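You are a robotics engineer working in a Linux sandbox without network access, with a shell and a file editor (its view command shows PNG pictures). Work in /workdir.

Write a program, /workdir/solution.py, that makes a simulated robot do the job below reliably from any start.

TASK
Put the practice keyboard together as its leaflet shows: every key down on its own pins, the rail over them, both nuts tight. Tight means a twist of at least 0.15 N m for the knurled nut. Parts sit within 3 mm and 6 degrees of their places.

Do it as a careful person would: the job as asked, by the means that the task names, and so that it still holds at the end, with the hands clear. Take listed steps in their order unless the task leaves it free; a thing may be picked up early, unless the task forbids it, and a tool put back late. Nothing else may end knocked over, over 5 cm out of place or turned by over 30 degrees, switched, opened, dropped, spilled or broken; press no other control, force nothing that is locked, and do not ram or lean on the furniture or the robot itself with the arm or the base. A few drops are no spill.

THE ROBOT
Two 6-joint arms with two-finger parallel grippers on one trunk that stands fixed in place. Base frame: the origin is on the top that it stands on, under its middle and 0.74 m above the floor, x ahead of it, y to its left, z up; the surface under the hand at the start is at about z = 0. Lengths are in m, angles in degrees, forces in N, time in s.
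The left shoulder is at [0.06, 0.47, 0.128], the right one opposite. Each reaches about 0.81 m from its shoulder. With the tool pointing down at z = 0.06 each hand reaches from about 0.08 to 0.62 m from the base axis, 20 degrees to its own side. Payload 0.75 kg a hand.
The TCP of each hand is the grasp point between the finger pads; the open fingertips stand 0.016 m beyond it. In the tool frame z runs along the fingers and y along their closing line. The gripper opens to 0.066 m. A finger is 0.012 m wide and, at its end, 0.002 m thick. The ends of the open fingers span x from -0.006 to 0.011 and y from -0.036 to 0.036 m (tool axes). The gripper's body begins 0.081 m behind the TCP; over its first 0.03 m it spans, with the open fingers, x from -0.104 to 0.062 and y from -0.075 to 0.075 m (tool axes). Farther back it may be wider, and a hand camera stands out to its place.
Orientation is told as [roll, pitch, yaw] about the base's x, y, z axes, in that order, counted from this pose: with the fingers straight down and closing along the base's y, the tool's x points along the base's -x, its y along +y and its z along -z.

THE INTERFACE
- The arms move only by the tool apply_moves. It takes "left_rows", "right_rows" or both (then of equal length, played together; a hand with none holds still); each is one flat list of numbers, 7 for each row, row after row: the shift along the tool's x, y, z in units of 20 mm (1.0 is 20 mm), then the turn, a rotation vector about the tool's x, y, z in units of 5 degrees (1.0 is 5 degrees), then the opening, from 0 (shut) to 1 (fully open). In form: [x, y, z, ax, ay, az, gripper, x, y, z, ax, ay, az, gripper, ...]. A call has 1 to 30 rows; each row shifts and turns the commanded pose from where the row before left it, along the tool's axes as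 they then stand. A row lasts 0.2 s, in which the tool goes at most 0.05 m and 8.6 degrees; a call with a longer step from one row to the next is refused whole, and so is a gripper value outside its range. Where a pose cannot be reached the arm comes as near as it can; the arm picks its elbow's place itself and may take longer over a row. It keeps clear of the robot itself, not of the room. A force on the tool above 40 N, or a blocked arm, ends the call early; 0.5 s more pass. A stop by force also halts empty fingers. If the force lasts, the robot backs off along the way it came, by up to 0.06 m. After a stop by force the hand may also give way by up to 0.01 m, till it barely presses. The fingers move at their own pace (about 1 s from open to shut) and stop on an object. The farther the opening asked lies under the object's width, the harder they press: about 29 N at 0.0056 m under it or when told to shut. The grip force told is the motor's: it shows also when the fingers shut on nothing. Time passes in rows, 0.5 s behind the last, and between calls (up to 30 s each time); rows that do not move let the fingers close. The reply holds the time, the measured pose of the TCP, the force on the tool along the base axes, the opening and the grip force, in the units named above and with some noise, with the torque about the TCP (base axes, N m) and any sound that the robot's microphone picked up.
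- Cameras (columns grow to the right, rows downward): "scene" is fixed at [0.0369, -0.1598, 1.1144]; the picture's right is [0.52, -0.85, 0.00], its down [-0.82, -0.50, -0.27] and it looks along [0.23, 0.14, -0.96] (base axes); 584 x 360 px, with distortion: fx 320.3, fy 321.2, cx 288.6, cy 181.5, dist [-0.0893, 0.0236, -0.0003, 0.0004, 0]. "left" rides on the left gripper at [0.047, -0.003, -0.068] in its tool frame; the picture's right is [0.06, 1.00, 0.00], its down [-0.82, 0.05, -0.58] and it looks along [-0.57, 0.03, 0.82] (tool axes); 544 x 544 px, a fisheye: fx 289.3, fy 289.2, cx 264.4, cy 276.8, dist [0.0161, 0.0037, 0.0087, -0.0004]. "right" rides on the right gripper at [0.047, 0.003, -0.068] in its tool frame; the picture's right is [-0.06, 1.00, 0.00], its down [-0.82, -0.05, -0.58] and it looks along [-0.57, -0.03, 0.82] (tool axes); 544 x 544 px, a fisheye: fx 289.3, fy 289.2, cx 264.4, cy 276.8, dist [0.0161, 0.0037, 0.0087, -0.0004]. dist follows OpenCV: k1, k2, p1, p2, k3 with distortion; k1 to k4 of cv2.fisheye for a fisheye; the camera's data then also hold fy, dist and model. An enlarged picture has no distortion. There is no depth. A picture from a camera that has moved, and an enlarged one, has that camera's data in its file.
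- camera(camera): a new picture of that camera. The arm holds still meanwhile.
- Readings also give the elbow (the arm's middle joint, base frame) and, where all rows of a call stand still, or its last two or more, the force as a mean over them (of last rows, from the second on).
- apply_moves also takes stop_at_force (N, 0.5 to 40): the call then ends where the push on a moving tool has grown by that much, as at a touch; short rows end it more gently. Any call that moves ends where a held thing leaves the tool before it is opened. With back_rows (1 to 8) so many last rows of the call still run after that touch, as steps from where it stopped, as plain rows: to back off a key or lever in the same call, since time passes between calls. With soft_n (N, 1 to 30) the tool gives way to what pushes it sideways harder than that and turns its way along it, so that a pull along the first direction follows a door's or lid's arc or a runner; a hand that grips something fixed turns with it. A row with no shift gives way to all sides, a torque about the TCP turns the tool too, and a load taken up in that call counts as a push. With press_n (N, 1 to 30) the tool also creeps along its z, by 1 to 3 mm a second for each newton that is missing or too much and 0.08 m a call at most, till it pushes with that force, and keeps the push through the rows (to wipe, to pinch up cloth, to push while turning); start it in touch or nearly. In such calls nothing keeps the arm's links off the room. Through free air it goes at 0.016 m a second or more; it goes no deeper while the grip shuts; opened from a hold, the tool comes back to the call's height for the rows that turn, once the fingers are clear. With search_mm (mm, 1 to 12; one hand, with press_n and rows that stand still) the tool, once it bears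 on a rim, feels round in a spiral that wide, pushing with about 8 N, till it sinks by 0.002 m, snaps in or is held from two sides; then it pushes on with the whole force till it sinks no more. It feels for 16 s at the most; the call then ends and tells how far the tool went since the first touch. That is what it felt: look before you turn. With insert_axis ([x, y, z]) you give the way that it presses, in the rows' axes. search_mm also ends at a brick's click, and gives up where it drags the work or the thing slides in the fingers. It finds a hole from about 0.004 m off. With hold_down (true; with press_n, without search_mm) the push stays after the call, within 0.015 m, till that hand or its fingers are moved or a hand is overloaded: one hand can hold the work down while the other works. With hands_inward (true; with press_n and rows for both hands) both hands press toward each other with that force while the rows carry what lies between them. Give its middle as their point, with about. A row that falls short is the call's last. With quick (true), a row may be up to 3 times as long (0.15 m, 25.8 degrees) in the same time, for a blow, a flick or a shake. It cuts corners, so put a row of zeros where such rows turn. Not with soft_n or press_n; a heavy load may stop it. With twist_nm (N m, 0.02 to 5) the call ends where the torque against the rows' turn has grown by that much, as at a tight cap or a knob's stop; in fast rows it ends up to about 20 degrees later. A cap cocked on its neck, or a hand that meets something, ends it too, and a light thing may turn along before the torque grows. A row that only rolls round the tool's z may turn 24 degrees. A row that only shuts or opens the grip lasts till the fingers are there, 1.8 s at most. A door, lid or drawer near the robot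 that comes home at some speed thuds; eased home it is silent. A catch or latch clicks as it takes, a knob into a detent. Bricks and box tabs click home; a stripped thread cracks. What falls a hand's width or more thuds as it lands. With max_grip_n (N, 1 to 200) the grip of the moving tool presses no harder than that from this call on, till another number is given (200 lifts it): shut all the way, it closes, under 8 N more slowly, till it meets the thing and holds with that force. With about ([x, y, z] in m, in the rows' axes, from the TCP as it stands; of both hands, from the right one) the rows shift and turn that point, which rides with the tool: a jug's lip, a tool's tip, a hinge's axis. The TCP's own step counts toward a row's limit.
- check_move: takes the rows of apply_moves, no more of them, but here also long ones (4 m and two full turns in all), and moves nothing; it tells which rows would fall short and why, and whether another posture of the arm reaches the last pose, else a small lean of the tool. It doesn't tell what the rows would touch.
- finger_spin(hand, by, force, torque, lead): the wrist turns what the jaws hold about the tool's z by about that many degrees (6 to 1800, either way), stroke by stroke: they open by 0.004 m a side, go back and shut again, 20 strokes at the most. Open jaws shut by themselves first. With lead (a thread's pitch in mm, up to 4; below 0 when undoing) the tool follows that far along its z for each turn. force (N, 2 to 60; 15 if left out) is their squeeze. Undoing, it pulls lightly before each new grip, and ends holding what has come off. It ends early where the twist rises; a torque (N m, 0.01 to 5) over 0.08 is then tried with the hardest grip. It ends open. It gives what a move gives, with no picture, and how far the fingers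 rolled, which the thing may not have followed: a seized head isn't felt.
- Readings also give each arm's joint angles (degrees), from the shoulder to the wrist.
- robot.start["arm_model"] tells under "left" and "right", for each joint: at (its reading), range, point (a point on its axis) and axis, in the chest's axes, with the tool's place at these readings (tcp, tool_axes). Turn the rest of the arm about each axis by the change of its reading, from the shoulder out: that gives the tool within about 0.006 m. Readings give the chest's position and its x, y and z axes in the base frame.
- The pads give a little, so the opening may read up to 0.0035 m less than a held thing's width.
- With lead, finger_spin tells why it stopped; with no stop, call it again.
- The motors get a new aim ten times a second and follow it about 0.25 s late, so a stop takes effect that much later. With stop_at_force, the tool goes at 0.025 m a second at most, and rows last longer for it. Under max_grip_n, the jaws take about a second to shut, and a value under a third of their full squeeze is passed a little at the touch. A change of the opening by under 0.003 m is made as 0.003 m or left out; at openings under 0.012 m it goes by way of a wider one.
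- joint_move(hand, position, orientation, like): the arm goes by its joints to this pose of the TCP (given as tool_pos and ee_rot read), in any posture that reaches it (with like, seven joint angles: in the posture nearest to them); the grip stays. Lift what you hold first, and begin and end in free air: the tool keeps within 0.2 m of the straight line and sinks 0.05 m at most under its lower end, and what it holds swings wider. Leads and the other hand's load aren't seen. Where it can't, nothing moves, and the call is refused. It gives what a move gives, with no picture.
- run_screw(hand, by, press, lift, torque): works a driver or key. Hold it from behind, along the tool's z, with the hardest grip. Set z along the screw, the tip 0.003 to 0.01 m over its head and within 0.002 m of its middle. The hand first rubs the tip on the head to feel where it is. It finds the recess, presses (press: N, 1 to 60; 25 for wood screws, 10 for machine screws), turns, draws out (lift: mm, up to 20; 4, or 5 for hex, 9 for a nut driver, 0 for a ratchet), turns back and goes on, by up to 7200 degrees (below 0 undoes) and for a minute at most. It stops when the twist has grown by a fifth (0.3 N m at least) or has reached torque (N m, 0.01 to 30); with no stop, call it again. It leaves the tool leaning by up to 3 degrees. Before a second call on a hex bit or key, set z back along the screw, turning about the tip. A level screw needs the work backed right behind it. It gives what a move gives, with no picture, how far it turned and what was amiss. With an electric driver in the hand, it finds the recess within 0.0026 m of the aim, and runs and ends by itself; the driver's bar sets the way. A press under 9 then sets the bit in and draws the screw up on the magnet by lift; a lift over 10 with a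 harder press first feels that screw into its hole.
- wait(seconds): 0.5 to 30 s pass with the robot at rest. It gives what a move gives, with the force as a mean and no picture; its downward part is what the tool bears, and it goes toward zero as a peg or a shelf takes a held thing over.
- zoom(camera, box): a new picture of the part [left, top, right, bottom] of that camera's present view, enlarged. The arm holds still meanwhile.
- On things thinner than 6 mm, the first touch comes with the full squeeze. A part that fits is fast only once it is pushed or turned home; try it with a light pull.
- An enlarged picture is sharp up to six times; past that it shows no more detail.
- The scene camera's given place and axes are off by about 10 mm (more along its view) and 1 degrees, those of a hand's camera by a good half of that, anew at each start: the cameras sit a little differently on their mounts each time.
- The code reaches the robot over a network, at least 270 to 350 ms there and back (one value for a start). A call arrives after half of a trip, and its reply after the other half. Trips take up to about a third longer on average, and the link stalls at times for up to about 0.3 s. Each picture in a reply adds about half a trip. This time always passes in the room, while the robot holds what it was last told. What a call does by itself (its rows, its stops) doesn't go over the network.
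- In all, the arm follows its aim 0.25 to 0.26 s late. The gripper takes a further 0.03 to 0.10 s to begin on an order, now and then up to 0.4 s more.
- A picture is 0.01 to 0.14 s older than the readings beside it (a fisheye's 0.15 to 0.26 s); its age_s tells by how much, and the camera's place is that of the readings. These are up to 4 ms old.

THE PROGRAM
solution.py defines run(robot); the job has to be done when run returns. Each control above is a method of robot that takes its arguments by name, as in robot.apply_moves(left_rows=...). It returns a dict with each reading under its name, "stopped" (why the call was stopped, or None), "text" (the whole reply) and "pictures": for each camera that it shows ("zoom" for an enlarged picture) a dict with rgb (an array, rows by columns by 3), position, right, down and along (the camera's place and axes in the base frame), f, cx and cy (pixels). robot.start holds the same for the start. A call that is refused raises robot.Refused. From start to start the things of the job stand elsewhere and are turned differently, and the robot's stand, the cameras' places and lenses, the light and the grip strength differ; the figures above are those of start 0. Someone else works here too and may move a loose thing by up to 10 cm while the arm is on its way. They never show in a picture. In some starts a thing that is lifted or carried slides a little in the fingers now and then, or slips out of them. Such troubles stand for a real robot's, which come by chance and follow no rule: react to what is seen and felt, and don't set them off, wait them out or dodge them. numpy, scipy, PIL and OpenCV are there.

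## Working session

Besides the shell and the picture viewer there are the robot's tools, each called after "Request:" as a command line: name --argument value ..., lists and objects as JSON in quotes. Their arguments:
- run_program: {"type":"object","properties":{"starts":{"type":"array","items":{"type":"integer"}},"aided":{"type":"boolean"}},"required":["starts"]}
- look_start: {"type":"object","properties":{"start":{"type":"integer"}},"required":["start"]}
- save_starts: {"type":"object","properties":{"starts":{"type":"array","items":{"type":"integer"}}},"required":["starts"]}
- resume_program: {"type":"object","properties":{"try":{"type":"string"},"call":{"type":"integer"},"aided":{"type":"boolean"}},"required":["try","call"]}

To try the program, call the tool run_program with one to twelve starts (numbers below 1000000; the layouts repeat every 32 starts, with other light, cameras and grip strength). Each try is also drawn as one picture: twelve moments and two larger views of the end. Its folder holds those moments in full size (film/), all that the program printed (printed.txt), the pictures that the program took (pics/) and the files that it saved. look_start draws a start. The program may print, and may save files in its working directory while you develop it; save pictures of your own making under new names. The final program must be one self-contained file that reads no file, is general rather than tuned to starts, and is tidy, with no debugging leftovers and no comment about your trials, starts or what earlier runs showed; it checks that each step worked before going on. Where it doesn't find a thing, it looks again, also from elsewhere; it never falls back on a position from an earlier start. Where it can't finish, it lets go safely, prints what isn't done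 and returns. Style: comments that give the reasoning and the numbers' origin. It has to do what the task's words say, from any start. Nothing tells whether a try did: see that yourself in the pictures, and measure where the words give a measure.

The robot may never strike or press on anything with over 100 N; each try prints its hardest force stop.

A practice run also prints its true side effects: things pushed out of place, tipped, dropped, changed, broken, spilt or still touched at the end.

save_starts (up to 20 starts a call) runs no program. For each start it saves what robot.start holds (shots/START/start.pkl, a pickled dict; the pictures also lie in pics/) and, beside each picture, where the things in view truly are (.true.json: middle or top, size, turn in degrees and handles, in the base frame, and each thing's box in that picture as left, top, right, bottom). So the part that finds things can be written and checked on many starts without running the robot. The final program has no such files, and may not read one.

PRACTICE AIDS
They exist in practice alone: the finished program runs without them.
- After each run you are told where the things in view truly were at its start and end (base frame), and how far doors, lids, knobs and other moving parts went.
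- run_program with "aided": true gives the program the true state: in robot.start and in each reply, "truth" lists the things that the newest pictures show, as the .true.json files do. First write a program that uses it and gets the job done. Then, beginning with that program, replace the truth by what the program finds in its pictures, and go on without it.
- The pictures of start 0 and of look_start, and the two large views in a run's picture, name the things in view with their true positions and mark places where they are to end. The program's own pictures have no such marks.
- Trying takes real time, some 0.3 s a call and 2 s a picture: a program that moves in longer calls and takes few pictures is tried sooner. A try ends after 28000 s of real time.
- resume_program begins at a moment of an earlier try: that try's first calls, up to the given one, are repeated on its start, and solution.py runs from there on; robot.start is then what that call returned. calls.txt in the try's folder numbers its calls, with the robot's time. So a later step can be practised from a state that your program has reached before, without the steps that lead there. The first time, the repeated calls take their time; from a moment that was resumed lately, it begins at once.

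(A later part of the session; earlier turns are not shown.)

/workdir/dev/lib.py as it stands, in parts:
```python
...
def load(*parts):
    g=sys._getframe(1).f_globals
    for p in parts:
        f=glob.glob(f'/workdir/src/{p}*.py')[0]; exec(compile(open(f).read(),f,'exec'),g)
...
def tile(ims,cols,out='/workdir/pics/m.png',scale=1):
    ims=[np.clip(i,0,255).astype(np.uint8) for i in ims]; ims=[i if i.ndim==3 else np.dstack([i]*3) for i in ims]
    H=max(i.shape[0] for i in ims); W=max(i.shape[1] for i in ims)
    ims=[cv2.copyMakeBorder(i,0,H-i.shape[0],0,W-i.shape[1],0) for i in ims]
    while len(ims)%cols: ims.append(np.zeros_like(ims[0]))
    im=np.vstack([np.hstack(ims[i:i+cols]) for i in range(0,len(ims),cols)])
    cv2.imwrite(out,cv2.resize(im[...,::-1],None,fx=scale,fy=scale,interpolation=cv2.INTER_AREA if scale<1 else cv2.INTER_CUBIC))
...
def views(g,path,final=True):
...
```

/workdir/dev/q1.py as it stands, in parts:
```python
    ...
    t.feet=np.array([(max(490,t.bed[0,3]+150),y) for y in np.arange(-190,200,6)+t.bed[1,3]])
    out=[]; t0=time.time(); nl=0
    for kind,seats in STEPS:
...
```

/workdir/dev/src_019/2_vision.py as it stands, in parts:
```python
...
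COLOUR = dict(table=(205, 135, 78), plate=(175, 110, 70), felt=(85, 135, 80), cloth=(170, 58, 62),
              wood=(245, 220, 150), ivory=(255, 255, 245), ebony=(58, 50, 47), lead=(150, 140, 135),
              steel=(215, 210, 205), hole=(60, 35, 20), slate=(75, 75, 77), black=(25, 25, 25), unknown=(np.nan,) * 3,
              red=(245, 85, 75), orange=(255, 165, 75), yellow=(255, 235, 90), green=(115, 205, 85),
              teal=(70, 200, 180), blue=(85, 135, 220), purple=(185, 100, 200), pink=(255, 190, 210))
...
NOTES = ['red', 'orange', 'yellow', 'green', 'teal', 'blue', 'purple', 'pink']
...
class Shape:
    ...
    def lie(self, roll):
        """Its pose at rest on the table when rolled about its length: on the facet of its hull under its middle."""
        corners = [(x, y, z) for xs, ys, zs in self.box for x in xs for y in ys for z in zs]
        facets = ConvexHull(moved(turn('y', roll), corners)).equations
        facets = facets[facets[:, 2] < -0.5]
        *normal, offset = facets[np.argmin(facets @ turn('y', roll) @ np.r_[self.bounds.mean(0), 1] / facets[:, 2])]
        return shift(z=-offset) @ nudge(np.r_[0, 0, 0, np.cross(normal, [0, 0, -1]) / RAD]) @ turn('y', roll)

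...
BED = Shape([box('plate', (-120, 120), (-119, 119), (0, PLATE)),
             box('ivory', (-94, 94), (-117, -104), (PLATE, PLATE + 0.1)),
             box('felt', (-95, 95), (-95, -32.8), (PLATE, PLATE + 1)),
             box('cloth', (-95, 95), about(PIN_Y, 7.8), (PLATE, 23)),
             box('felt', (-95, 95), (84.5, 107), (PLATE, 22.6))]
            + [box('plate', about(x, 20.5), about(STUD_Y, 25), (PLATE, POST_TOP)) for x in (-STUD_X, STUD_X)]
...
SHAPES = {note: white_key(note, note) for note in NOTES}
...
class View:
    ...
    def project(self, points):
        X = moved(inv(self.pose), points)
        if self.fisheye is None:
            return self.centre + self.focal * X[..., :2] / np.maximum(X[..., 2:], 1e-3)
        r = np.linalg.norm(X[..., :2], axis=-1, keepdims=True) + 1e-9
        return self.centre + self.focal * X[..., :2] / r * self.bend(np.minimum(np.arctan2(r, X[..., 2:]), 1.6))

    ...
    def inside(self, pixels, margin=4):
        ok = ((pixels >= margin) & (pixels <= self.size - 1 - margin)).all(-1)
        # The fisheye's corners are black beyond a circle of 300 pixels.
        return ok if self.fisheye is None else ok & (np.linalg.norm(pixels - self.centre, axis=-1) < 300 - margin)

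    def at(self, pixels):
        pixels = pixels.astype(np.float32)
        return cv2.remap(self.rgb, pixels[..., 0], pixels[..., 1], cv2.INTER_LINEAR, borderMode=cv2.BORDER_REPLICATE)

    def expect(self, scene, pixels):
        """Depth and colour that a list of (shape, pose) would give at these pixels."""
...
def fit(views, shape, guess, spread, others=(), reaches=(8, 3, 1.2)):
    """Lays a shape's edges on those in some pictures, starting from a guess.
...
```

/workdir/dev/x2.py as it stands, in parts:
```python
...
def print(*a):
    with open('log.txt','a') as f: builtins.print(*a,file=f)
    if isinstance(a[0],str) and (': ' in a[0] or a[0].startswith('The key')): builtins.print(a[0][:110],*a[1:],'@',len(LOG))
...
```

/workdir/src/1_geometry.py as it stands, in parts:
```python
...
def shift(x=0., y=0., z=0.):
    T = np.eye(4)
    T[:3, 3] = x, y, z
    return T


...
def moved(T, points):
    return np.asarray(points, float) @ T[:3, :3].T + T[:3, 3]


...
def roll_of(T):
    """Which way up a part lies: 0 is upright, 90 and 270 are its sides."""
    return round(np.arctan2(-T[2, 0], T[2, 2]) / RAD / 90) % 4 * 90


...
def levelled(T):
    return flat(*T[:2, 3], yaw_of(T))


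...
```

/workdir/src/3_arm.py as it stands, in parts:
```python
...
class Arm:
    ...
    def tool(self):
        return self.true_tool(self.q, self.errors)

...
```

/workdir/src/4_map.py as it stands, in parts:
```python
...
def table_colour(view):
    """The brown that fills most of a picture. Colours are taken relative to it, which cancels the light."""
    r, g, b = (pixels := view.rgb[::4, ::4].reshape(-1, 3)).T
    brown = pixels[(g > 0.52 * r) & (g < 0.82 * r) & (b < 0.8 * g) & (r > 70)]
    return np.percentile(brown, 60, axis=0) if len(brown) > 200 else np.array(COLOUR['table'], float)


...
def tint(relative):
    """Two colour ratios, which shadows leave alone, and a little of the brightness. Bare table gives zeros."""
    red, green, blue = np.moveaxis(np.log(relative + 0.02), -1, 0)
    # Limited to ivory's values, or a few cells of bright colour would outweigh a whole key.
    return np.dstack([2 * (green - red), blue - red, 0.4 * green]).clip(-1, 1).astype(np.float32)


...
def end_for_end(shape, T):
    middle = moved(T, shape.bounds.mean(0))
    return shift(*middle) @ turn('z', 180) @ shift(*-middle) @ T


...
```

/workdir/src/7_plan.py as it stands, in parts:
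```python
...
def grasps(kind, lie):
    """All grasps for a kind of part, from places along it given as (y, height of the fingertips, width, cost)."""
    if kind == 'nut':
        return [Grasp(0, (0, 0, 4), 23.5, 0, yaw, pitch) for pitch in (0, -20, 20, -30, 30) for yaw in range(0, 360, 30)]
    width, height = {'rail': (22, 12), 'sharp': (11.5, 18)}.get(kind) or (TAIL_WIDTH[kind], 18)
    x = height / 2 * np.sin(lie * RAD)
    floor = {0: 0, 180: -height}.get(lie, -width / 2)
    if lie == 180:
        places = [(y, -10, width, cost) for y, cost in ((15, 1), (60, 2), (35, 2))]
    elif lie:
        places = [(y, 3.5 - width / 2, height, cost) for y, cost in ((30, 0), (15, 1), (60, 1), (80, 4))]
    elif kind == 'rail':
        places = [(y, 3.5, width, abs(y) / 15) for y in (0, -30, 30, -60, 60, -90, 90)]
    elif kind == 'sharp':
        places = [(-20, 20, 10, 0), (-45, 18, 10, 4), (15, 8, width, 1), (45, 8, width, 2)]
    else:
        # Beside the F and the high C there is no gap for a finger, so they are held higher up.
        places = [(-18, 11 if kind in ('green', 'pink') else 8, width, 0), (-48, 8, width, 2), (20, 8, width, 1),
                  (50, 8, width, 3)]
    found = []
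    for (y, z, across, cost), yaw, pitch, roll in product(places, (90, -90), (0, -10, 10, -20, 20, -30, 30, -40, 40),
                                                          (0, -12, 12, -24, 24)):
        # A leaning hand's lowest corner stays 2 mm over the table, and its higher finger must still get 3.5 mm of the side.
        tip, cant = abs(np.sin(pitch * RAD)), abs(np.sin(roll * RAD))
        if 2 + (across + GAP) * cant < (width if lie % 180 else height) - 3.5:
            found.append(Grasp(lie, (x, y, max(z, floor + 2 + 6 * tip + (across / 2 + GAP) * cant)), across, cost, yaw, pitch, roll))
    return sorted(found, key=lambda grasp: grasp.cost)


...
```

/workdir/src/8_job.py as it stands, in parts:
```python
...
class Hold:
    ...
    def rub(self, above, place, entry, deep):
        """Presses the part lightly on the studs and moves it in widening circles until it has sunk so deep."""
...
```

```bash
cd /workdir; sed -i 's|places = \[(y, 3.5, width, abs(y) / 15)|places = [(y, 3.5, width, abs(y) / 40)|' src/7_plan.py; sed -i "s|^    out=\[\]; t0=time.time(); nl=0|    t.feet=pickle.load(open('dev/feet.pkl','rb')).get(s,t.feet); out=[]; t0=time.time(); nl=0|" dev/q1.py; (python3 dev/q1.py 2 30 16 11 13 29 17 > /tmp/a &  python3 dev/q1.py 1 5 6 15 18 23 >/tmp/b; wait); cat /tmp/a /tmp/b
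cat > dev/c2.py <<'E'
import sys; sys.path.insert(0,'dev')
from lib import *
load(1,2,3,4,5,6,7)
for run in sorted(glob.glob('runs/021_start*')):
    L=pickle.load(open(run+'/log.pkl','rb')); S=pickle.load(open(run+'/states.pkl','rb'))
    o=[]
    for s in S:
        if s['n']<=36: continue
        T={ (k['name'],tuple(k['centre'])):k for l in L[s['n']-3:s['n']] if l['tag'].startswith('review') for k in l['truth'] or []}
        o+=[(s['n'],k['name'].split()[0],k['tilt'],k['centre'][2]) for k in T.values() if k['tilt']>3 and 'mill' not in k['name']]
    print(run[-2:],sorted(set(o)))
E
python3 dev/c2.py
```

```text
2 12s 3 ora:L>R sha:L>R rai:L90/90/20/12>R nut:R(315, 0, 'r') (322, 0, 'r')
30 12s 3 ora:L>R sha:L>R rai:L-90/90/-30/-12>R nut:R(322, 0, 'r') (315, 0, 'r')
16 12s 3 ora:L>R sha:L>R rai:L-30/90/-20/0>R nut:R(322, 0, 'r') (322, 0, 'r')
11 13s 4 ora:L>R yel:L>R sha:L>R rai:R0/90/-10/-12>R nut:R(322, 0, 'r') (322, 0, 'r')
13 8s 2 pin:L>R rai:L-60/90/0/0>R nut:R(315, 0, 'l') (322, 0, 'r')
29 10s 2 ora:L>R yel:R-18/90/-10/-12>R nut:R(322, 0, 'r') (322, 0, 'l')
17 11s 3 red:R>L pin:L>R sha:L-20/90/0/12>R nut:R(315, 0, 'l') (315, 0, 'r')
1 7s 0 nut:R(322, 0, 'r') (315, -10, 'r')
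5 8s 0 nut:R(322, 0, 'r') (273, -10, 'r')
6 18s 6 ora:L>R yel:L>R pin:L>R sha:L>R sha:L>R rai:L>R nut:R(315, 0, 'r') (315, 0, 'r')
15 16s 5 ora:L>R yel:L>R sha:L>R sha:L>R rai:R0/90/0/-12>R nut:R(287, 0, 'r') (322, 0, 'r')
18 13s 5 ora:L>R yel:L>R pin:L>R sha:L45/90/20/0>R rai:L>R nut:R(322, 0, 'r') (322, 0, 'r')
23 15s 6 ora:L>R yel:L>R pin:L>R sha:L>R sha:R-20/90/-10/-12>R rai:L>R nut:R(322, 0, 'r') (322, 0, 'r')
65 [(54, 'sharp', 90, 0.006), (60, 'sharp', 90, 0.006)]
69 []
70 []
75 [(42, 'sharp', 90, 0.006), (44, 'sharp', 90, 0.006), (53, 'sharp', 90, 0.006), (59, 'sharp', 90, 0.006), (59, 'yellow', 179, 0.009)]
77 [(48, 'knurled', 180, 0.007), (54, 'knurled', 180, 0.007), (54, 'sharp', 90, 0.006), (60, 'knurled', 180, 0.007), (60, 'sharp', 90, 0.006)]
79 []
80 [(54, 'sharp', 90, 0.006), (60, 'sharp', 90, 0.006)]
81 []
82 [(60, 'orange', 90, 0.01), (62, 'orange', 90, 0.01)]
87 [(54, 'sharp', 90, 0.006), (60, 'sharp', 90, 0.006)]
93 []
94 [(54, 'sharp', 90, 0.006), (60, 'sharp', 90, 0.006)]
```

```bash
cd /workdir; cat > dev/c3.py <<'E'
import sys; sys.path.insert(0,'dev')
from lib import *
load(1,2,3,4,5,6,7)
ims=[]
for a in sys.argv[1:]:
    s,n,kind=a.split(':'); n=int(n); run=glob.glob(f'runs/021_start{s}')[0]; A,V=views(globals(),run); S=[x for x in pickle.load(open(run+'/states.pkl','rb')) if x['n']==n][0]
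    P=[(k,T) for k,T,_ in S['parts'] if k==kind and T is not None]; k,T=min(P,key=lambda p:(roll_of(p[1])==0,np.linalg.norm(p[1][:2,3]-V[n-4].tool[:2,3])))
    for v in V[n-3:n]:
        px=v.project(moved(T,SHAPES[k].points)); c=(px.min(0)+px.max(0))/2; r=max(np.ptp(px,axis=0).max()/2+10,25)
        ims.append(cv2.resize(cv2.getRectSubPix(v.rgb,(int(2*r),int(2*r)),tuple(map(float,c))),(260,260),interpolation=cv2.INTER_CUBIC))
    cv2.putText(ims[-3],f'{s} {k} {roll_of(T)}',(3,16),0,0.6,(0,0,255),2)
tile(ims,6)
E
python3 dev/c3.py 75:42:sharp 75:59:yellow 77:48:nut 87:48:nut 77:54:sharp 82:60:orange 65:54:sharp 94:54:sharp
```

```text
(no output)
```

View /workdir/pics/m.png

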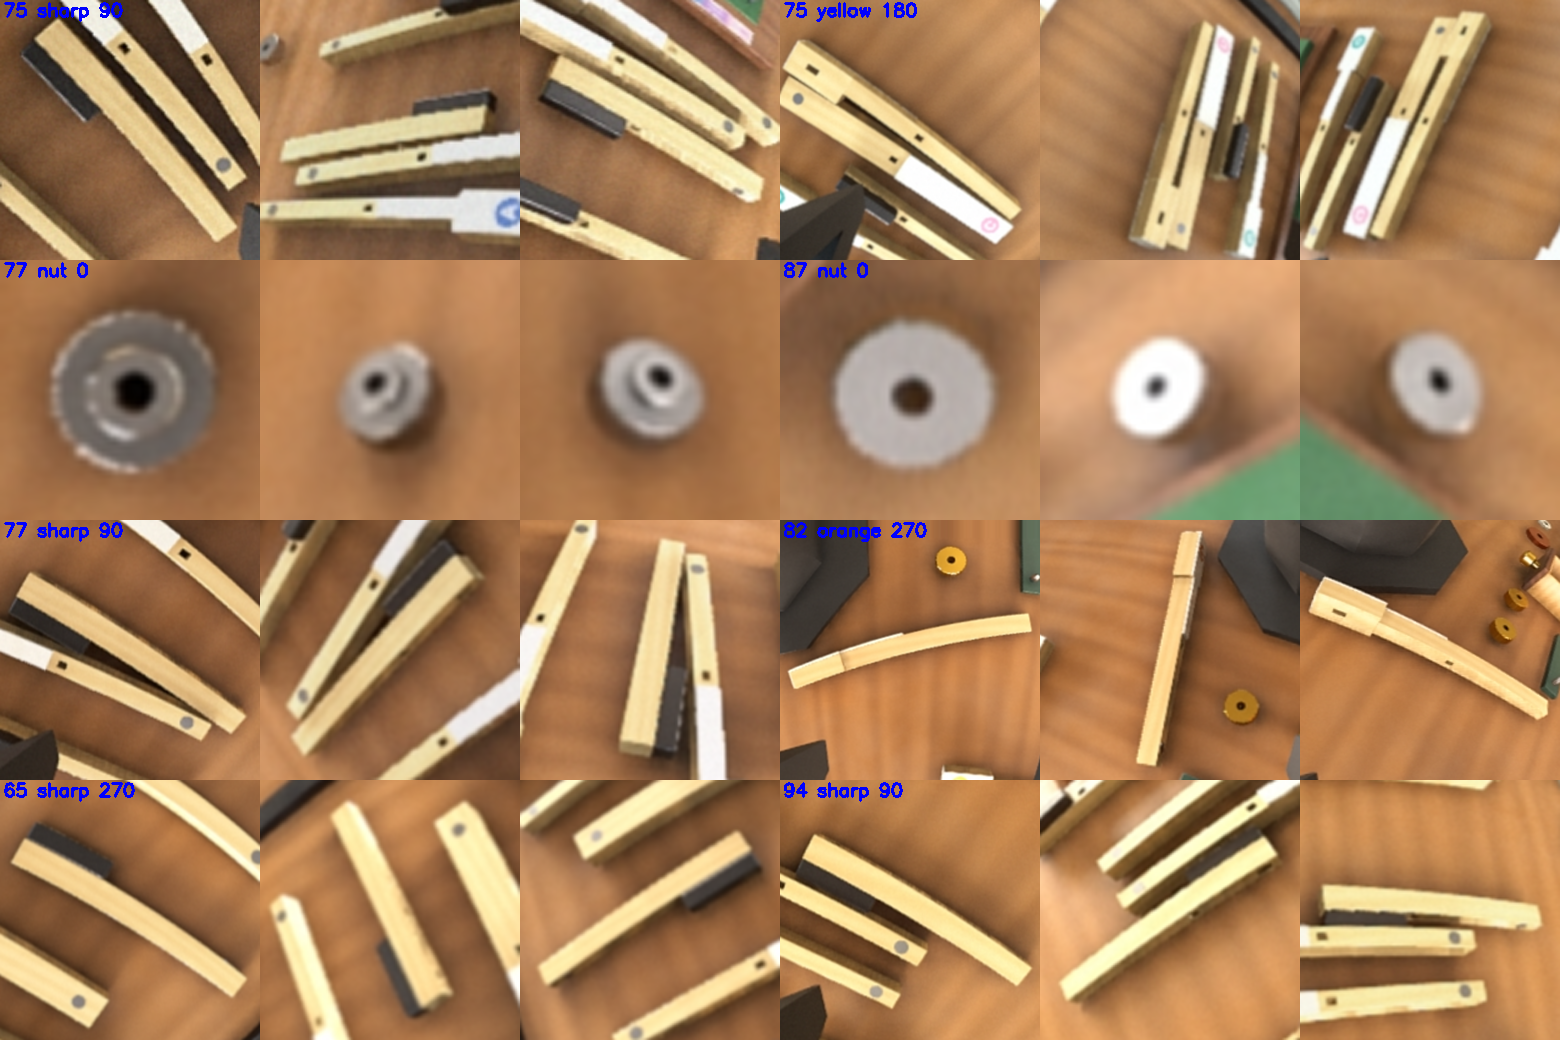

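```bash
cd /workdir; for s in 38 50; do grep -n -B3 -E "left the tool|slipped|leaves" runs/019_start$s/log.txt | cut -c1-190; done; grep -n -B2 -A1 -iE "left the|slip" runs/019_start38/calls.txt | cut -c1-200 | head -20; grep -h "  held" runs/019_start*/log.txt | sed 's/[][]/ /g' | awk '$3>0.6 && ($5*$5+$6*$6+$7*$7>9 || $8*$8>9){print}' | head -30
```

```text
94-  down -0.5 -0.3 0.5
95-  width 11.5 12.3
96-  held 66 0.97 1 [-0.05  1.4   0.91  0.65  0.   -0.04]
97:green: stopped in row 3 (right hand): the held thing left the tool; the commanded pose is now the measured one
--
170-  down 0.8 0.3 0.8
171-  width 21.4 22.4
172-  held 100 0.97 1 [-0.28  0.85  0.2   0.05 -0.02 -0.48]
173:pink: stopped in row 20 (left hand): the held thing left the tool; the commanded pose is now the measured one
227-  down -0.0 -0.2 0.5
228-  width 10.6 11.5
229-  held 124 0.68 3 [ 0.47  0.05  0.93 -1.05  0.04  0.52]
230:sharp: stopped in row 9 (left hand): the held thing left the tool; the commanded pose is now the measured one
--
285-  sight 151 0.98 [ 0.09  0.39  0.51  0.12 -0.03  0.  ] 
286-  down -0.2 0.8 1.2
287-  width 22.3 23.5
288:nut: stopped in row 6 (right hand): the held thing left the tool; the commanded pose is now the measured one
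--
391-   stroke 1706.6 q6 155 None [0.04, 0.1, 0.02] [-1.37  1.09  4.05] ([0.313, -0.013, 0.07], 1, 117.0)
392-  bed 190 ['0.66'] [-0.74 -0.72 -0.76 -1.   -0.47  0.06]
393-   grip 22.3 [0.25 0.06 1.44] ([0.312, -0.012, 0.068], 0, 117.0)
394:   stroke 1721.0 q6 -77 stopped in row 13 (left hand): the held thing left the tool; the commanded pose is now the measured one [-0.14, -0.04, 0.05] [-14.75  -6.45   7.25] ([0.312, -0.01
  held 67 0.85 3  -0.27  1.13  1.96  4.79 -0.02  0.82 
  held 69 0.81 3  -0.01  1.67  5.47 11.21 -0.12 -0.09 
  held 96 0.80 3   0.03  1.76  3.82  8.07  0.06 -0.02 
  held 119 0.65 3   0.36  4.26  5.06 11.22  0.09 -0.57 
  held 81 0.81 3  -0.06  0.83  2.45  4.98 -0.01  0.15 
  held 111 0.71 3  -0.03 -2.39 -0.85 -5.19 -0.06 -0.02 
  held 131 0.67 3   0.05 -4.16  0.5  -5.3  -0.02 -0.3  
  held 132 0.61 3   0.04  3.95  0.2   5.   -0.05  0.02 
  held 49 0.81 3   0.02 -1.06 -2.5  -3.29  0.01  0.41 
  held 87 0.76 3  -0.05 -0.91 -1.31 -3.67  0.01  0.47 
  held 63 0.96 1  -0.15  0.66  2.55  4.72 -0.06  0.52 
  held 109 0.65 7  -0.19 18.96 19.04 34.92  0.08 -0.35 
  held 110 0.63 3   0.05  0.64  0.51 -3.1  -0.13  0.17 
  held 141 0.73 3  -0.79 -1.38  1.47 -8.14  4.67 -0.07 
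  held 149 0.98 7    5.     0.13   4.42   0.04 -32.03  -0.02 
  held 165 0.78 3  -0.15  1.04  2.76 12.19 -0.27  0.01 
  held 160 0.76 3   0.04  2.09  0.84  8.91 -0.07 -0.17 
  held 162 0.73 7   0.06  3.53  1.91 19.98  0.04 -0.36 
  held 63 0.93 3  -0.49  3.    6.25 12.74 -0.11  1.12 
  held 86 0.71 3  -0.29  3.59  4.69 13.78 -0.14  0.88 
  held 102 0.89 3  -0.13  2.87  5.07 11.56 -0.02  0.4  
  held 35 0.88 1  -0.04  2.64  4.44 10.02  0.01  0.1  
  held 72 0.63 3  -0.53 -0.79 -2.92 -2.76 -0.25  0.41 
```

```bash
cd /workdir; grep -h "  sight" runs/019_start*/log.txt runs/021*/log.txt | awk '$NF<0.69 && $NF!~/]/ {print}' | head; grep -A3 "DROP rail" runs/021_start82/log.txt; cat >> src/4_map.py <<'E'


def likeness(views, shape, T, others):
    """The share of a shape's pixels that have its colour there, once the light's common cast is taken out."""
    points = moved(T, np.random.default_rng(0).uniform(*shape.bounds, (1500, 3)))
    hits = []
    for view in views:
        pixels = view.project(points)
        pixels = pixels[view.inside(pixels)]
        depth, colour = view.expect([(shape, T)], pixels)
        mine = (depth < view.expect(others, pixels)[0]) & np.isfinite(colour[:, 0])
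        if mine.sum() > 50:
            miss = (tint(view.at(pixels[None, mine]) / table_colour(view)) - tint(colour[None, mine] / COLOUR['table']))[0]
            hits.append(np.exp(-np.square((miss - np.median(miss, 0).clip(-0.25, 0.25)) / 0.3).sum(1)))
    return np.concatenate(hits).mean() if hits else 0.
E
cat > dev/c4.py <<'E'
import sys; sys.path.insert(0,'dev')
from lib import *
load(1,2,3,4,5,6,7)
from collections import defaultdict
R=defaultdict(list)
def rolled(sh,T,r):
    m=shift(*moved(T,sh.bounds.mean(0))); F=levelled(T)@sh.lie(r); c=moved(F,sh.bounds.mean(0)); return shift(*(m[:2,3]-c[:2]),0)@F
for run in sorted(glob.glob('runs/021_start*'))[int(sys.argv[1])::2]:
    A,V=views(globals(),run); S=pickle.load(open(run+'/states.pkl','rb'))
    for v in V[36:]:
        for k,T in v.log['fits']:
            if k=='bed': continue
            w='held' if v.log['width']<25 else 'sight'; kk='white' if k in NOTES else k
            R[w,kk].append(likeness([v],SHAPES[k],T,[]))
            R[w,kk,'shifted'].append(likeness([v],SHAPES[k],T@shift(30),[]))
    for a,b in zip(S,S[1:]):
        if b['n']-a['n']!=3: continue
        W=V[a['n']:b['n']]
        for i,((k,T0,_),(k,T,_)) in enumerate(zip(a['parts'],b['parts'])):
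            if T is None or k=='nut' or T0 is not None and np.abs(T-T0).max()<12: continue
            oth=[(SHAPES[k2],U) for j,(k2,U,_) in enumerate(b['parts']) if j!=i and U is not None]+[(BED,b['bed'])]; sh=SHAPES[k]; o=[]
            for flip in (0,1):
              for r in (0,90,180,270):
                G=rolled(sh,T,r); G=end_for_end(sh,G) if flip else G
                U,q,_=fit(W,sh,G,(6,8,6,3,3,3),oth,(10,5,2.5,1.2)); o.append('%s%.2f/%.2f'%('*' if r==roll_of(T) and not flip else '',q,likeness(W,sh,U,oth)))
            print(run[-2:],k[:4],*o)
for k in sorted(R): print(k,np.percentile(R[k],[0,10,50,90,100]))
E
python3 dev/c4.py 0 > /tmp/a & python3 dev/c4.py 1 > /tmp/b; wait; cat /tmp/a; grep -v "^(" /tmp/b
```

```text
  sight 45 0.47 [-1.31 -0.49 -0.48 -0.23  0.01 -0.05] -0.81
  sight 60 0.37 [-1.44 -2.98  2.56  0.35  0.29  0.33] -0.82
  sight 31 0.45 [ 2.61 -0.04  0.95  0.13 -0.19 -0.06] -0.56
  sight 132 0.77 [ 0.22 -0.94 -1.06  0.21  0.02  0.08] 0.20
  sight 81 0.81 [-0.75 -0.91 -1.03 -0.05 -0.01 -0.04] 0.67
  sight 82 0.84 [ 0.34 -0.   -0.19 -0.03 -0.01  0.  ] 0.51
DROP rail left -90/90/0/0 60
  sight 60 0.59 [ 2.31 -0.86 -0.91 -0.12 -0.01 -0.26] 
  sight 61 0.38 [-0.41  0.19 -0.23 -0.11 -0.    0.15] 
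trouble rail it is not where it was
65 oran *0.37/0.62 0.31/0.44 0.57/0.53 0.33/0.45 0.24/0.22 0.43/0.49 0.19/0.43 0.35/0.47
65 oran *0.79/0.64 0.51/0.50 0.81/0.52 0.35/0.50 0.33/0.24 0.31/0.50 0.37/0.45 0.37/0.48
65 shar *0.02/0.07 0.02/0.08 0.02/0.09 0.02/0.07 0.00/0.04 0.02/0.10 0.02/0.08 0.00/0.08
65 shar 0.13/0.58 0.47/0.70 0.30/0.81 *0.47/0.72 0.18/0.61 0.53/0.72 0.30/0.80 0.69/0.79
65 red *0.72/0.66 0.52/0.65 0.24/0.66 0.65/0.63 0.19/0.21 0.69/0.66 0.66/0.68 0.58/0.62
65 red *0.77/0.60 0.33/0.67 0.40/0.72 0.27/0.74 0.28/0.34 0.55/0.70 0.61/0.72 0.36/0.71
70 red *0.05/0.06 0.03/0.11 0.51/0.53 0.02/0.12 0.06/0.16 0.04/0.11 0.03/0.14 0.03/0.11
70 red *0.82/0.61 0.43/0.50 0.38/0.54 0.45/0.54 0.44/0.31 0.52/0.52 0.63/0.52 0.39/0.49
70 shar *0.72/0.77 0.19/0.20 0.74/0.47 0.42/0.25 0.31/0.28 0.37/0.27 0.72/0.46 0.36/0.33
70 shar *0.82/0.61 0.43/0.28 0.34/0.38 0.29/0.26 0.18/0.22 0.35/0.25 0.65/0.37 0.31/0.27
70 teal *0.00/0.11 0.00/0.15 0.00/0.09 0.01/0.11 0.00/0.04 0.00/0.17 0.00/0.16 0.01/0.11
70 teal *0.94/0.59 0.27/0.43 0.61/0.41 0.58/0.40 0.43/0.23 0.58/0.32 0.58/0.35 0.38/0.37
77 purp *0.67/0.82 0.42/0.45 0.17/0.47 0.32/0.46 0.08/0.16 0.31/0.45 0.48/0.45 0.39/0.46
77 purp *0.84/0.69 0.34/0.44 0.29/0.39 0.27/0.41 0.34/0.27 0.28/0.40 0.51/0.40 0.44/0.32
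77 shar *0.64/0.68 0.30/0.33 0.56/0.43 0.49/0.33 0.26/0.25 0.40/0.23 0.54/0.42 0.29/0.30
77 shar 0.14/0.63 *0.46/0.69 0.28/0.83 0.52/0.81 0.21/0.66 0.52/0.81 0.32/0.78 0.48/0.69
77 red *0.22/0.55 0.15/0.13 0.09/0.09 0.07/0.10 0.03/0.05 0.08/0.10 0.15/0.34 0.07/0.11
77 red *0.83/0.74 0.42/0.48 0.30/0.50 0.45/0.49 0.18/0.22 0.35/0.50 0.62/0.49 0.32/0.48
80 gree *0.06/0.43 0.04/0.42 0.05/0.39 0.05/0.51 0.01/0.28 0.02/0.43 0.04/0.46 0.03/0.43
80 gree *0.66/0.57 0.32/0.60 0.30/0.67 0.34/0.66 0.28/0.31 0.29/0.51 0.43/0.66 0.31/0.62
80 shar *0.35/0.33 0.20/0.08 0.56/0.20 0.07/0.08 0.31/0.12 0.37/0.09 0.61/0.27 0.00/0.10
80 shar 0.22/0.48 0.41/0.64 0.50/0.58 *0.37/0.62 0.17/0.55 0.42/0.62 0.51/0.60 0.53/0.63
80 gree *0.62/0.51 0.53/0.63 0.12/0.40 0.71/0.61 0.09/0.26 0.72/0.65 0.65/0.66 0.48/0.61
80 gree *0.66/0.55 0.28/0.62 0.31/0.68 0.23/0.67 0.29/0.31 0.26/0.50 0.56/0.65 0.29/0.63
82 gree *0.03/0.15 0.01/0.18 0.51/0.67 0.00/0.18 0.34/0.33 0.00/0.18 0.01/0.19 0.00/0.19
82 gree *0.73/0.56 0.29/0.59 0.27/0.62 0.35/0.66 0.30/0.31 0.40/0.64 0.59/0.64 0.37/0.63
82 shar *0.49/0.60 0.18/0.26 0.60/0.46 0.00/0.18 0.35/0.27 0.23/0.27 0.69/0.44 0.39/0.22
82 shar *0.74/0.54 0.34/0.24 0.40/0.40 0.33/0.29 0.15/0.29 0.30/0.26 0.39/0.42 0.35/0.24
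82 oran *0.76/0.83 0.00/0.52 0.76/0.63 0.39/0.53 0.19/0.17 0.00/0.50 0.30/0.51 0.38/0.57
82 oran 0.03/0.04 0.02/0.10 0.02/0.10 *0.03/0.10 0.03/0.07 0.04/0.10 0.03/0.09 0.04/0.10
93 teal *0.02/0.10 0.01/0.11 0.02/0.07 0.07/0.14 0.01/0.06 0.06/0.15 0.03/0.14 0.01/0.07
93 teal *0.93/0.77 0.43/0.39 0.71/0.45 0.31/0.42 0.47/0.22 0.45/0.38 0.44/0.43 0.56/0.41
93 shar *0.67/0.65 0.13/0.31 0.77/0.53 0.00/0.24 0.47/0.30 0.00/0.28 0.77/0.51 0.46/0.29
93 shar *0.69/0.57 0.33/0.40 0.34/0.49 0.30/0.42 0.16/0.32 0.25/0.39 0.57/0.56 0.33/0.33
93 blue *0.04/0.22 0.06/0.30 0.01/0.31 0.02/0.28 0.09/0.26 0.03/0.29 0.09/0.29 0.02/0.30
93 blue *0.70/0.62 0.30/0.62 0.40/0.62 0.48/0.56 0.32/0.31 0.33/0.61 0.21/0.58 0.29/0.57
('held', 'nut') [0.64 0.66 0.72 0.8  0.82]
('held', 'nut', 'shifted') [0.01 0.01 0.04 0.19 0.28]
('held', 'rail') [0.71 0.72 0.76 0.85 0.85]
('held', 'rail', 'shifted') [0.   0.   0.   0.21 0.36]
('held', 'sharp') [0.58 0.63 0.71 0.84 0.85]
('held', 'sharp', 'shifted') [0.01 0.03 0.09 0.15 0.19]
('held', 'white') [0.58 0.58 0.77 0.84 0.87]
('held', 'white', 'shifted') [0.01 0.01 0.05 0.16 0.23]
('sight', 'nut') [0.79 0.8  0.83 0.86 0.88]
('sight', 'nut', 'shifted') [0.   0.   0.01 0.05 0.06]
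('sight', 'rail') [0.45 0.69 0.84 0.91 0.91]
('sight', 'rail', 'shifted') [0.   0.   0.   0.11 0.22]
('sight', 'sharp') [0.61 0.62 0.76 0.83 0.85]
('sight', 'sharp', 'shifted') [0.04 0.06 0.11 0.17 0.2 ]
('sight', 'white') [0.61 0.61 0.82 0.9  0.94]
('sight', 'white', 'shifted') [0.01 0.03 0.08 0.32 0.46]
69 shar *0.60/0.66 0.31/0.31 0.62/0.47 0.15/0.36 0.27/0.22 0.14/0.27 0.60/0.46 0.37/0.33
69 shar 0.17/0.58 0.49/0.77 0.50/0.87 *0.60/0.75 0.16/0.58 0.52/0.68 0.33/0.82 0.49/0.77
69 purp *0.68/0.82 0.29/0.38 0.18/0.19 0.20/0.38 0.08/0.08 0.18/0.37 0.47/0.42 0.38/0.35
69 purp *0.90/0.76 0.29/0.45 0.40/0.42 0.52/0.46 0.22/0.32 0.34/0.42 0.71/0.48 0.35/0.39
75 red *0.20/0.06 0.14/0.15 0.08/0.16 0.22/0.14 0.05/0.10 0.39/0.13 0.15/0.18 0.05/0.11
75 red *0.85/0.70 0.49/0.47 0.43/0.48 0.44/0.50 0.37/0.26 0.52/0.48 0.69/0.50 0.33/0.49
75 shar *0.69/0.61 0.40/0.38 0.33/0.49 0.34/0.41 0.21/0.28 0.33/0.37 0.36/0.49 0.33/0.35
75 yell *0.73/0.83 0.63/0.50 0.19/0.55 0.47/0.53 0.16/0.15 0.22/0.53 0.57/0.54 0.52/0.61
75 yell 0.43/0.35 0.37/0.69 *0.55/0.77 0.36/0.58 0.51/0.49 0.16/0.67 0.46/0.59 0.44/0.56
79 pink *0.76/0.85 0.66/0.50 0.80/0.48 0.66/0.51 0.61/0.17 0.69/0.49 0.80/0.51 0.72/0.50
79 pink *0.92/0.76 0.62/0.59 0.93/0.56 0.32/0.59 0.76/0.29 0.30/0.58 0.93/0.57 0.63/0.60
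79 shar *0.67/0.76 0.15/0.18 0.60/0.51 0.00/0.32 0.32/0.32 0.00/0.29 0.53/0.48 0.37/0.25
79 shar *0.79/0.62 0.48/0.34 0.66/0.51 0.45/0.33 0.23/0.27 0.34/0.30 0.66/0.51 0.36/0.31
79 oran *0.07/0.16 0.08/0.17 0.12/0.17 0.12/0.18 0.03/0.10 0.07/0.06 0.07/0.15 0.02/0.07
79 oran *0.85/0.67 0.57/0.55 0.83/0.57 0.40/0.53 0.42/0.26 0.44/0.52 0.40/0.50 0.52/0.54
81 yell *0.61/0.82 0.37/0.51 0.55/0.59 0.28/0.58 0.10/0.17 0.35/0.51 0.52/0.55 0.27/0.61
81 yell *0.88/0.74 0.33/0.48 0.32/0.46 0.32/0.46 0.48/0.17 0.28/0.45 0.53/0.44 0.46/0.41
81 shar *0.01/0.28 0.15/0.33 0.00/0.29 0.16/0.40 0.06/0.17 0.28/0.30 0.00/0.30 0.00/0.20
81 shar *0.75/0.58 0.21/0.39 0.32/0.46 0.32/0.41 0.22/0.34 0.21/0.38 0.31/0.40 0.24/0.39
81 gree *0.00/0.03 0.01/0.12 0.00/0.13 0.01/0.12 0.01/0.10 0.01/0.12 0.11/0.09 0.01/0.12
81 gree *0.71/0.58 0.29/0.50 0.30/0.57 0.32/0.63 0.52/0.36 0.52/0.51 0.56/0.51 0.28/0.64
87 pink *0.03/0.28 0.02/0.28 0.04/0.29 0.06/0.28 0.06/0.15 0.05/0.28 0.03/0.28 0.03/0.27
87 pink *0.89/0.73 0.44/0.71 0.80/0.70 0.30/0.69 0.72/0.29 0.35/0.71 0.81/0.70 0.35/0.70
87 shar *0.05/0.18 0.05/0.22 0.00/0.27 0.01/0.22 0.00/0.17 0.00/0.23 0.00/0.29 0.00/0.20
87 shar 0.19/0.61 *0.45/0.58 0.41/0.83 0.44/0.73 0.21/0.62 0.65/0.77 0.29/0.73 0.46/0.57
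87 purp *0.66/0.70 0.33/0.59 0.18/0.35 0.30/0.56 0.01/0.16 0.06/0.39 0.11/0.60 0.18/0.54
87 purp *0.93/0.61 0.26/0.57 0.28/0.52 0.28/0.48 0.34/0.32 0.24/0.57 0.34/0.46 0.56/0.42
94 red *0.26/0.24 0.28/0.29 0.67/0.28 0.17/0.41 0.51/0.21 0.74/0.22 0.59/0.21 0.29/0.23
94 red *0.94/0.66 0.47/0.46 0.73/0.53 0.43/0.55 0.22/0.24 0.59/0.46 0.80/0.57 0.46/0.54
94 shar *0.69/0.74 0.29/0.24 0.60/0.42 0.22/0.22 0.33/0.26 0.30/0.25 0.62/0.42 0.29/0.21
94 shar 0.18/0.56 *0.62/0.73 0.30/0.73 0.53/0.58 0.18/0.58 0.55/0.68 0.36/0.69 0.45/0.66
94 yell *0.47/0.82 0.59/0.43 0.56/0.45 0.19/0.46 0.44/0.13 0.35/0.44 0.11/0.22 0.45/0.46
94 yell *0.84/0.72 0.37/0.50 0.32/0.45 0.31/0.40 0.49/0.20 0.35/0.47 0.46/0.41 0.51/0.42
```

```bash
cd /workdir; python3 - <<'E'
s=open('src/4_map.py').read(); open('src/4_map.py','w').write(s[:s.index('\n\ndef likeness')])
import glob,re
for f in sorted(glob.glob('runs/019*/log.txt')):
    t=open(f).read()
    if '\nnut ' not in t: continue
    t=t[t.index('\nnut '):]
    for m in re.finditer(r'settled \[(.*?)\].*?\n((?:   rub.*\n)*)(?:.*\n){0,2}?  off \[(.*?)\]',t):
        R=re.findall(r'rub (\d) \[(.*?)\] \[(.*?)\]',m[2]); f3=lambda s:','.join('%.1f'%float(x) for x in s.split())
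        print(f[14:16],'set',f3(m[1]),'|',' '.join(r[0]+':'+f3(r[1]) for r in R[:3]),'n',len(R),'| off',f3(m[3]))
E
```

```text
32 set 0.6,0.4,16.4 | 1:1.3,0.4,13.7 2:1.7,-0.4,16.6 3:3.0,-0.3,13.9 n 6 | off -0.2,0.0,6.1,-0.1,-0.7,0.3
32 set 1.7,1.0,18.8 | 1:0.9,-0.3,13.1 2:0.7,-0.4,12.6 3:0.2,0.7,13.2 n 5 | off 0.8,0.6,8.2,0.5,-8.1,0.1
34 set 0.0,0.4,19.2 |  n 0 | off 0.7,-0.1,7.2,-0.0,-0.5,0.1
36 set -0.1,0.8,17.7 | 1:0.6,0.8,19.4 2:2.6,1.3,14.3 3:2.0,0.5,9.9 n 3 | off 0.9,-1.8,10.7,0.7,-0.0,0.1
36 set 0.7,1.6,20.2 |  n 0 | off 1.2,-1.4,7.6,0.1,-0.3,-0.1
36 set -0.5,0.2,22.1 |  n 0 | off -0.7,0.7,8.8,-0.1,0.1,-0.2
42 set -0.3,0.2,19.7 | 1:-2.4,-1.8,13.4 2:-2.1,-1.8,9.6 n 2 | off -0.7,0.7,10.9,0.6,-0.1,-0.6
42 set -0.1,0.7,18.1 | 1:-0.9,-1.2,9.4 n 1 | off -1.1,0.4,10.7,-7.4,4.3,-0.3
42 set -0.3,-0.5,23.4 | 0:-0.3,-0.7,7.9 n 1 | off -0.6,1.4,8.0,-0.4,0.2,-0.0
42 set 0.6,-0.4,19.4 |  n 0 | off -0.8,-1.0,6.6,0.4,-0.6,-0.1
43 set 0.6,0.5,21.3 | 1:2.3,1.8,11.1 0:2.8,2.3,7.2 n 2 | off 1.4,0.3,11.5,0.1,-31.8,-0.1
43 set 0.4,0.3,20.0 |  n 0 | off 1.4,0.8,7.3,0.1,0.0,-0.4
43 set 0.5,-0.1,17.6 | 1:1.0,-0.9,8.6 n 1 | off -1.1,0.1,11.2,12.4,-0.2,0.2
43 set 0.4,0.1,21.6 |  n 0 | off -1.1,0.4,9.5,0.3,0.2,-0.3
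50 set 1.1,1.4,16.2 | 1:-0.5,0.1,10.7 0:-0.5,0.2,6.8 n 2 | off 0.5,1.3,7.9,8.6,-0.3,0.1
50 set -1.5,-0.1,20.4 | 1:-0.7,0.3,9.4 n 1 | off 0.5,3.0,11.2,19.5,-0.7,-0.6
50 set -0.5,0.3,19.9 | 1:0.9,-0.9,11.2 0:0.2,-0.9,6.4 n 2 | off 0.1,0.3,6.3,-0.1,-0.2,-0.2
50 set 2.0,0.5,19.3 |  n 0 | off -0.5,-0.6,8.6,-0.5,0.6,0.1
60 set -0.3,-0.5,17.5 |  n 0 | off 0.3,-0.2,7.1,-0.1,-0.2,-0.1
60 set -2.5,2.6,21.6 | 1:1.6,0.5,10.4 0:0.9,0.3,7.3 n 2 | off -0.6,-0.7,7.4,0.5,-0.8,-0.4
61 set -0.3,0.3,20.1 |  n 0 | off 0.0,-0.1,8.8,-0.3,-1.7,0.2
61 set -0.2,-0.1,16.1 | 1:0.0,-1.1,8.0 n 1 | off -2.4,-1.0,8.1,0.1,-0.3,0.4
```

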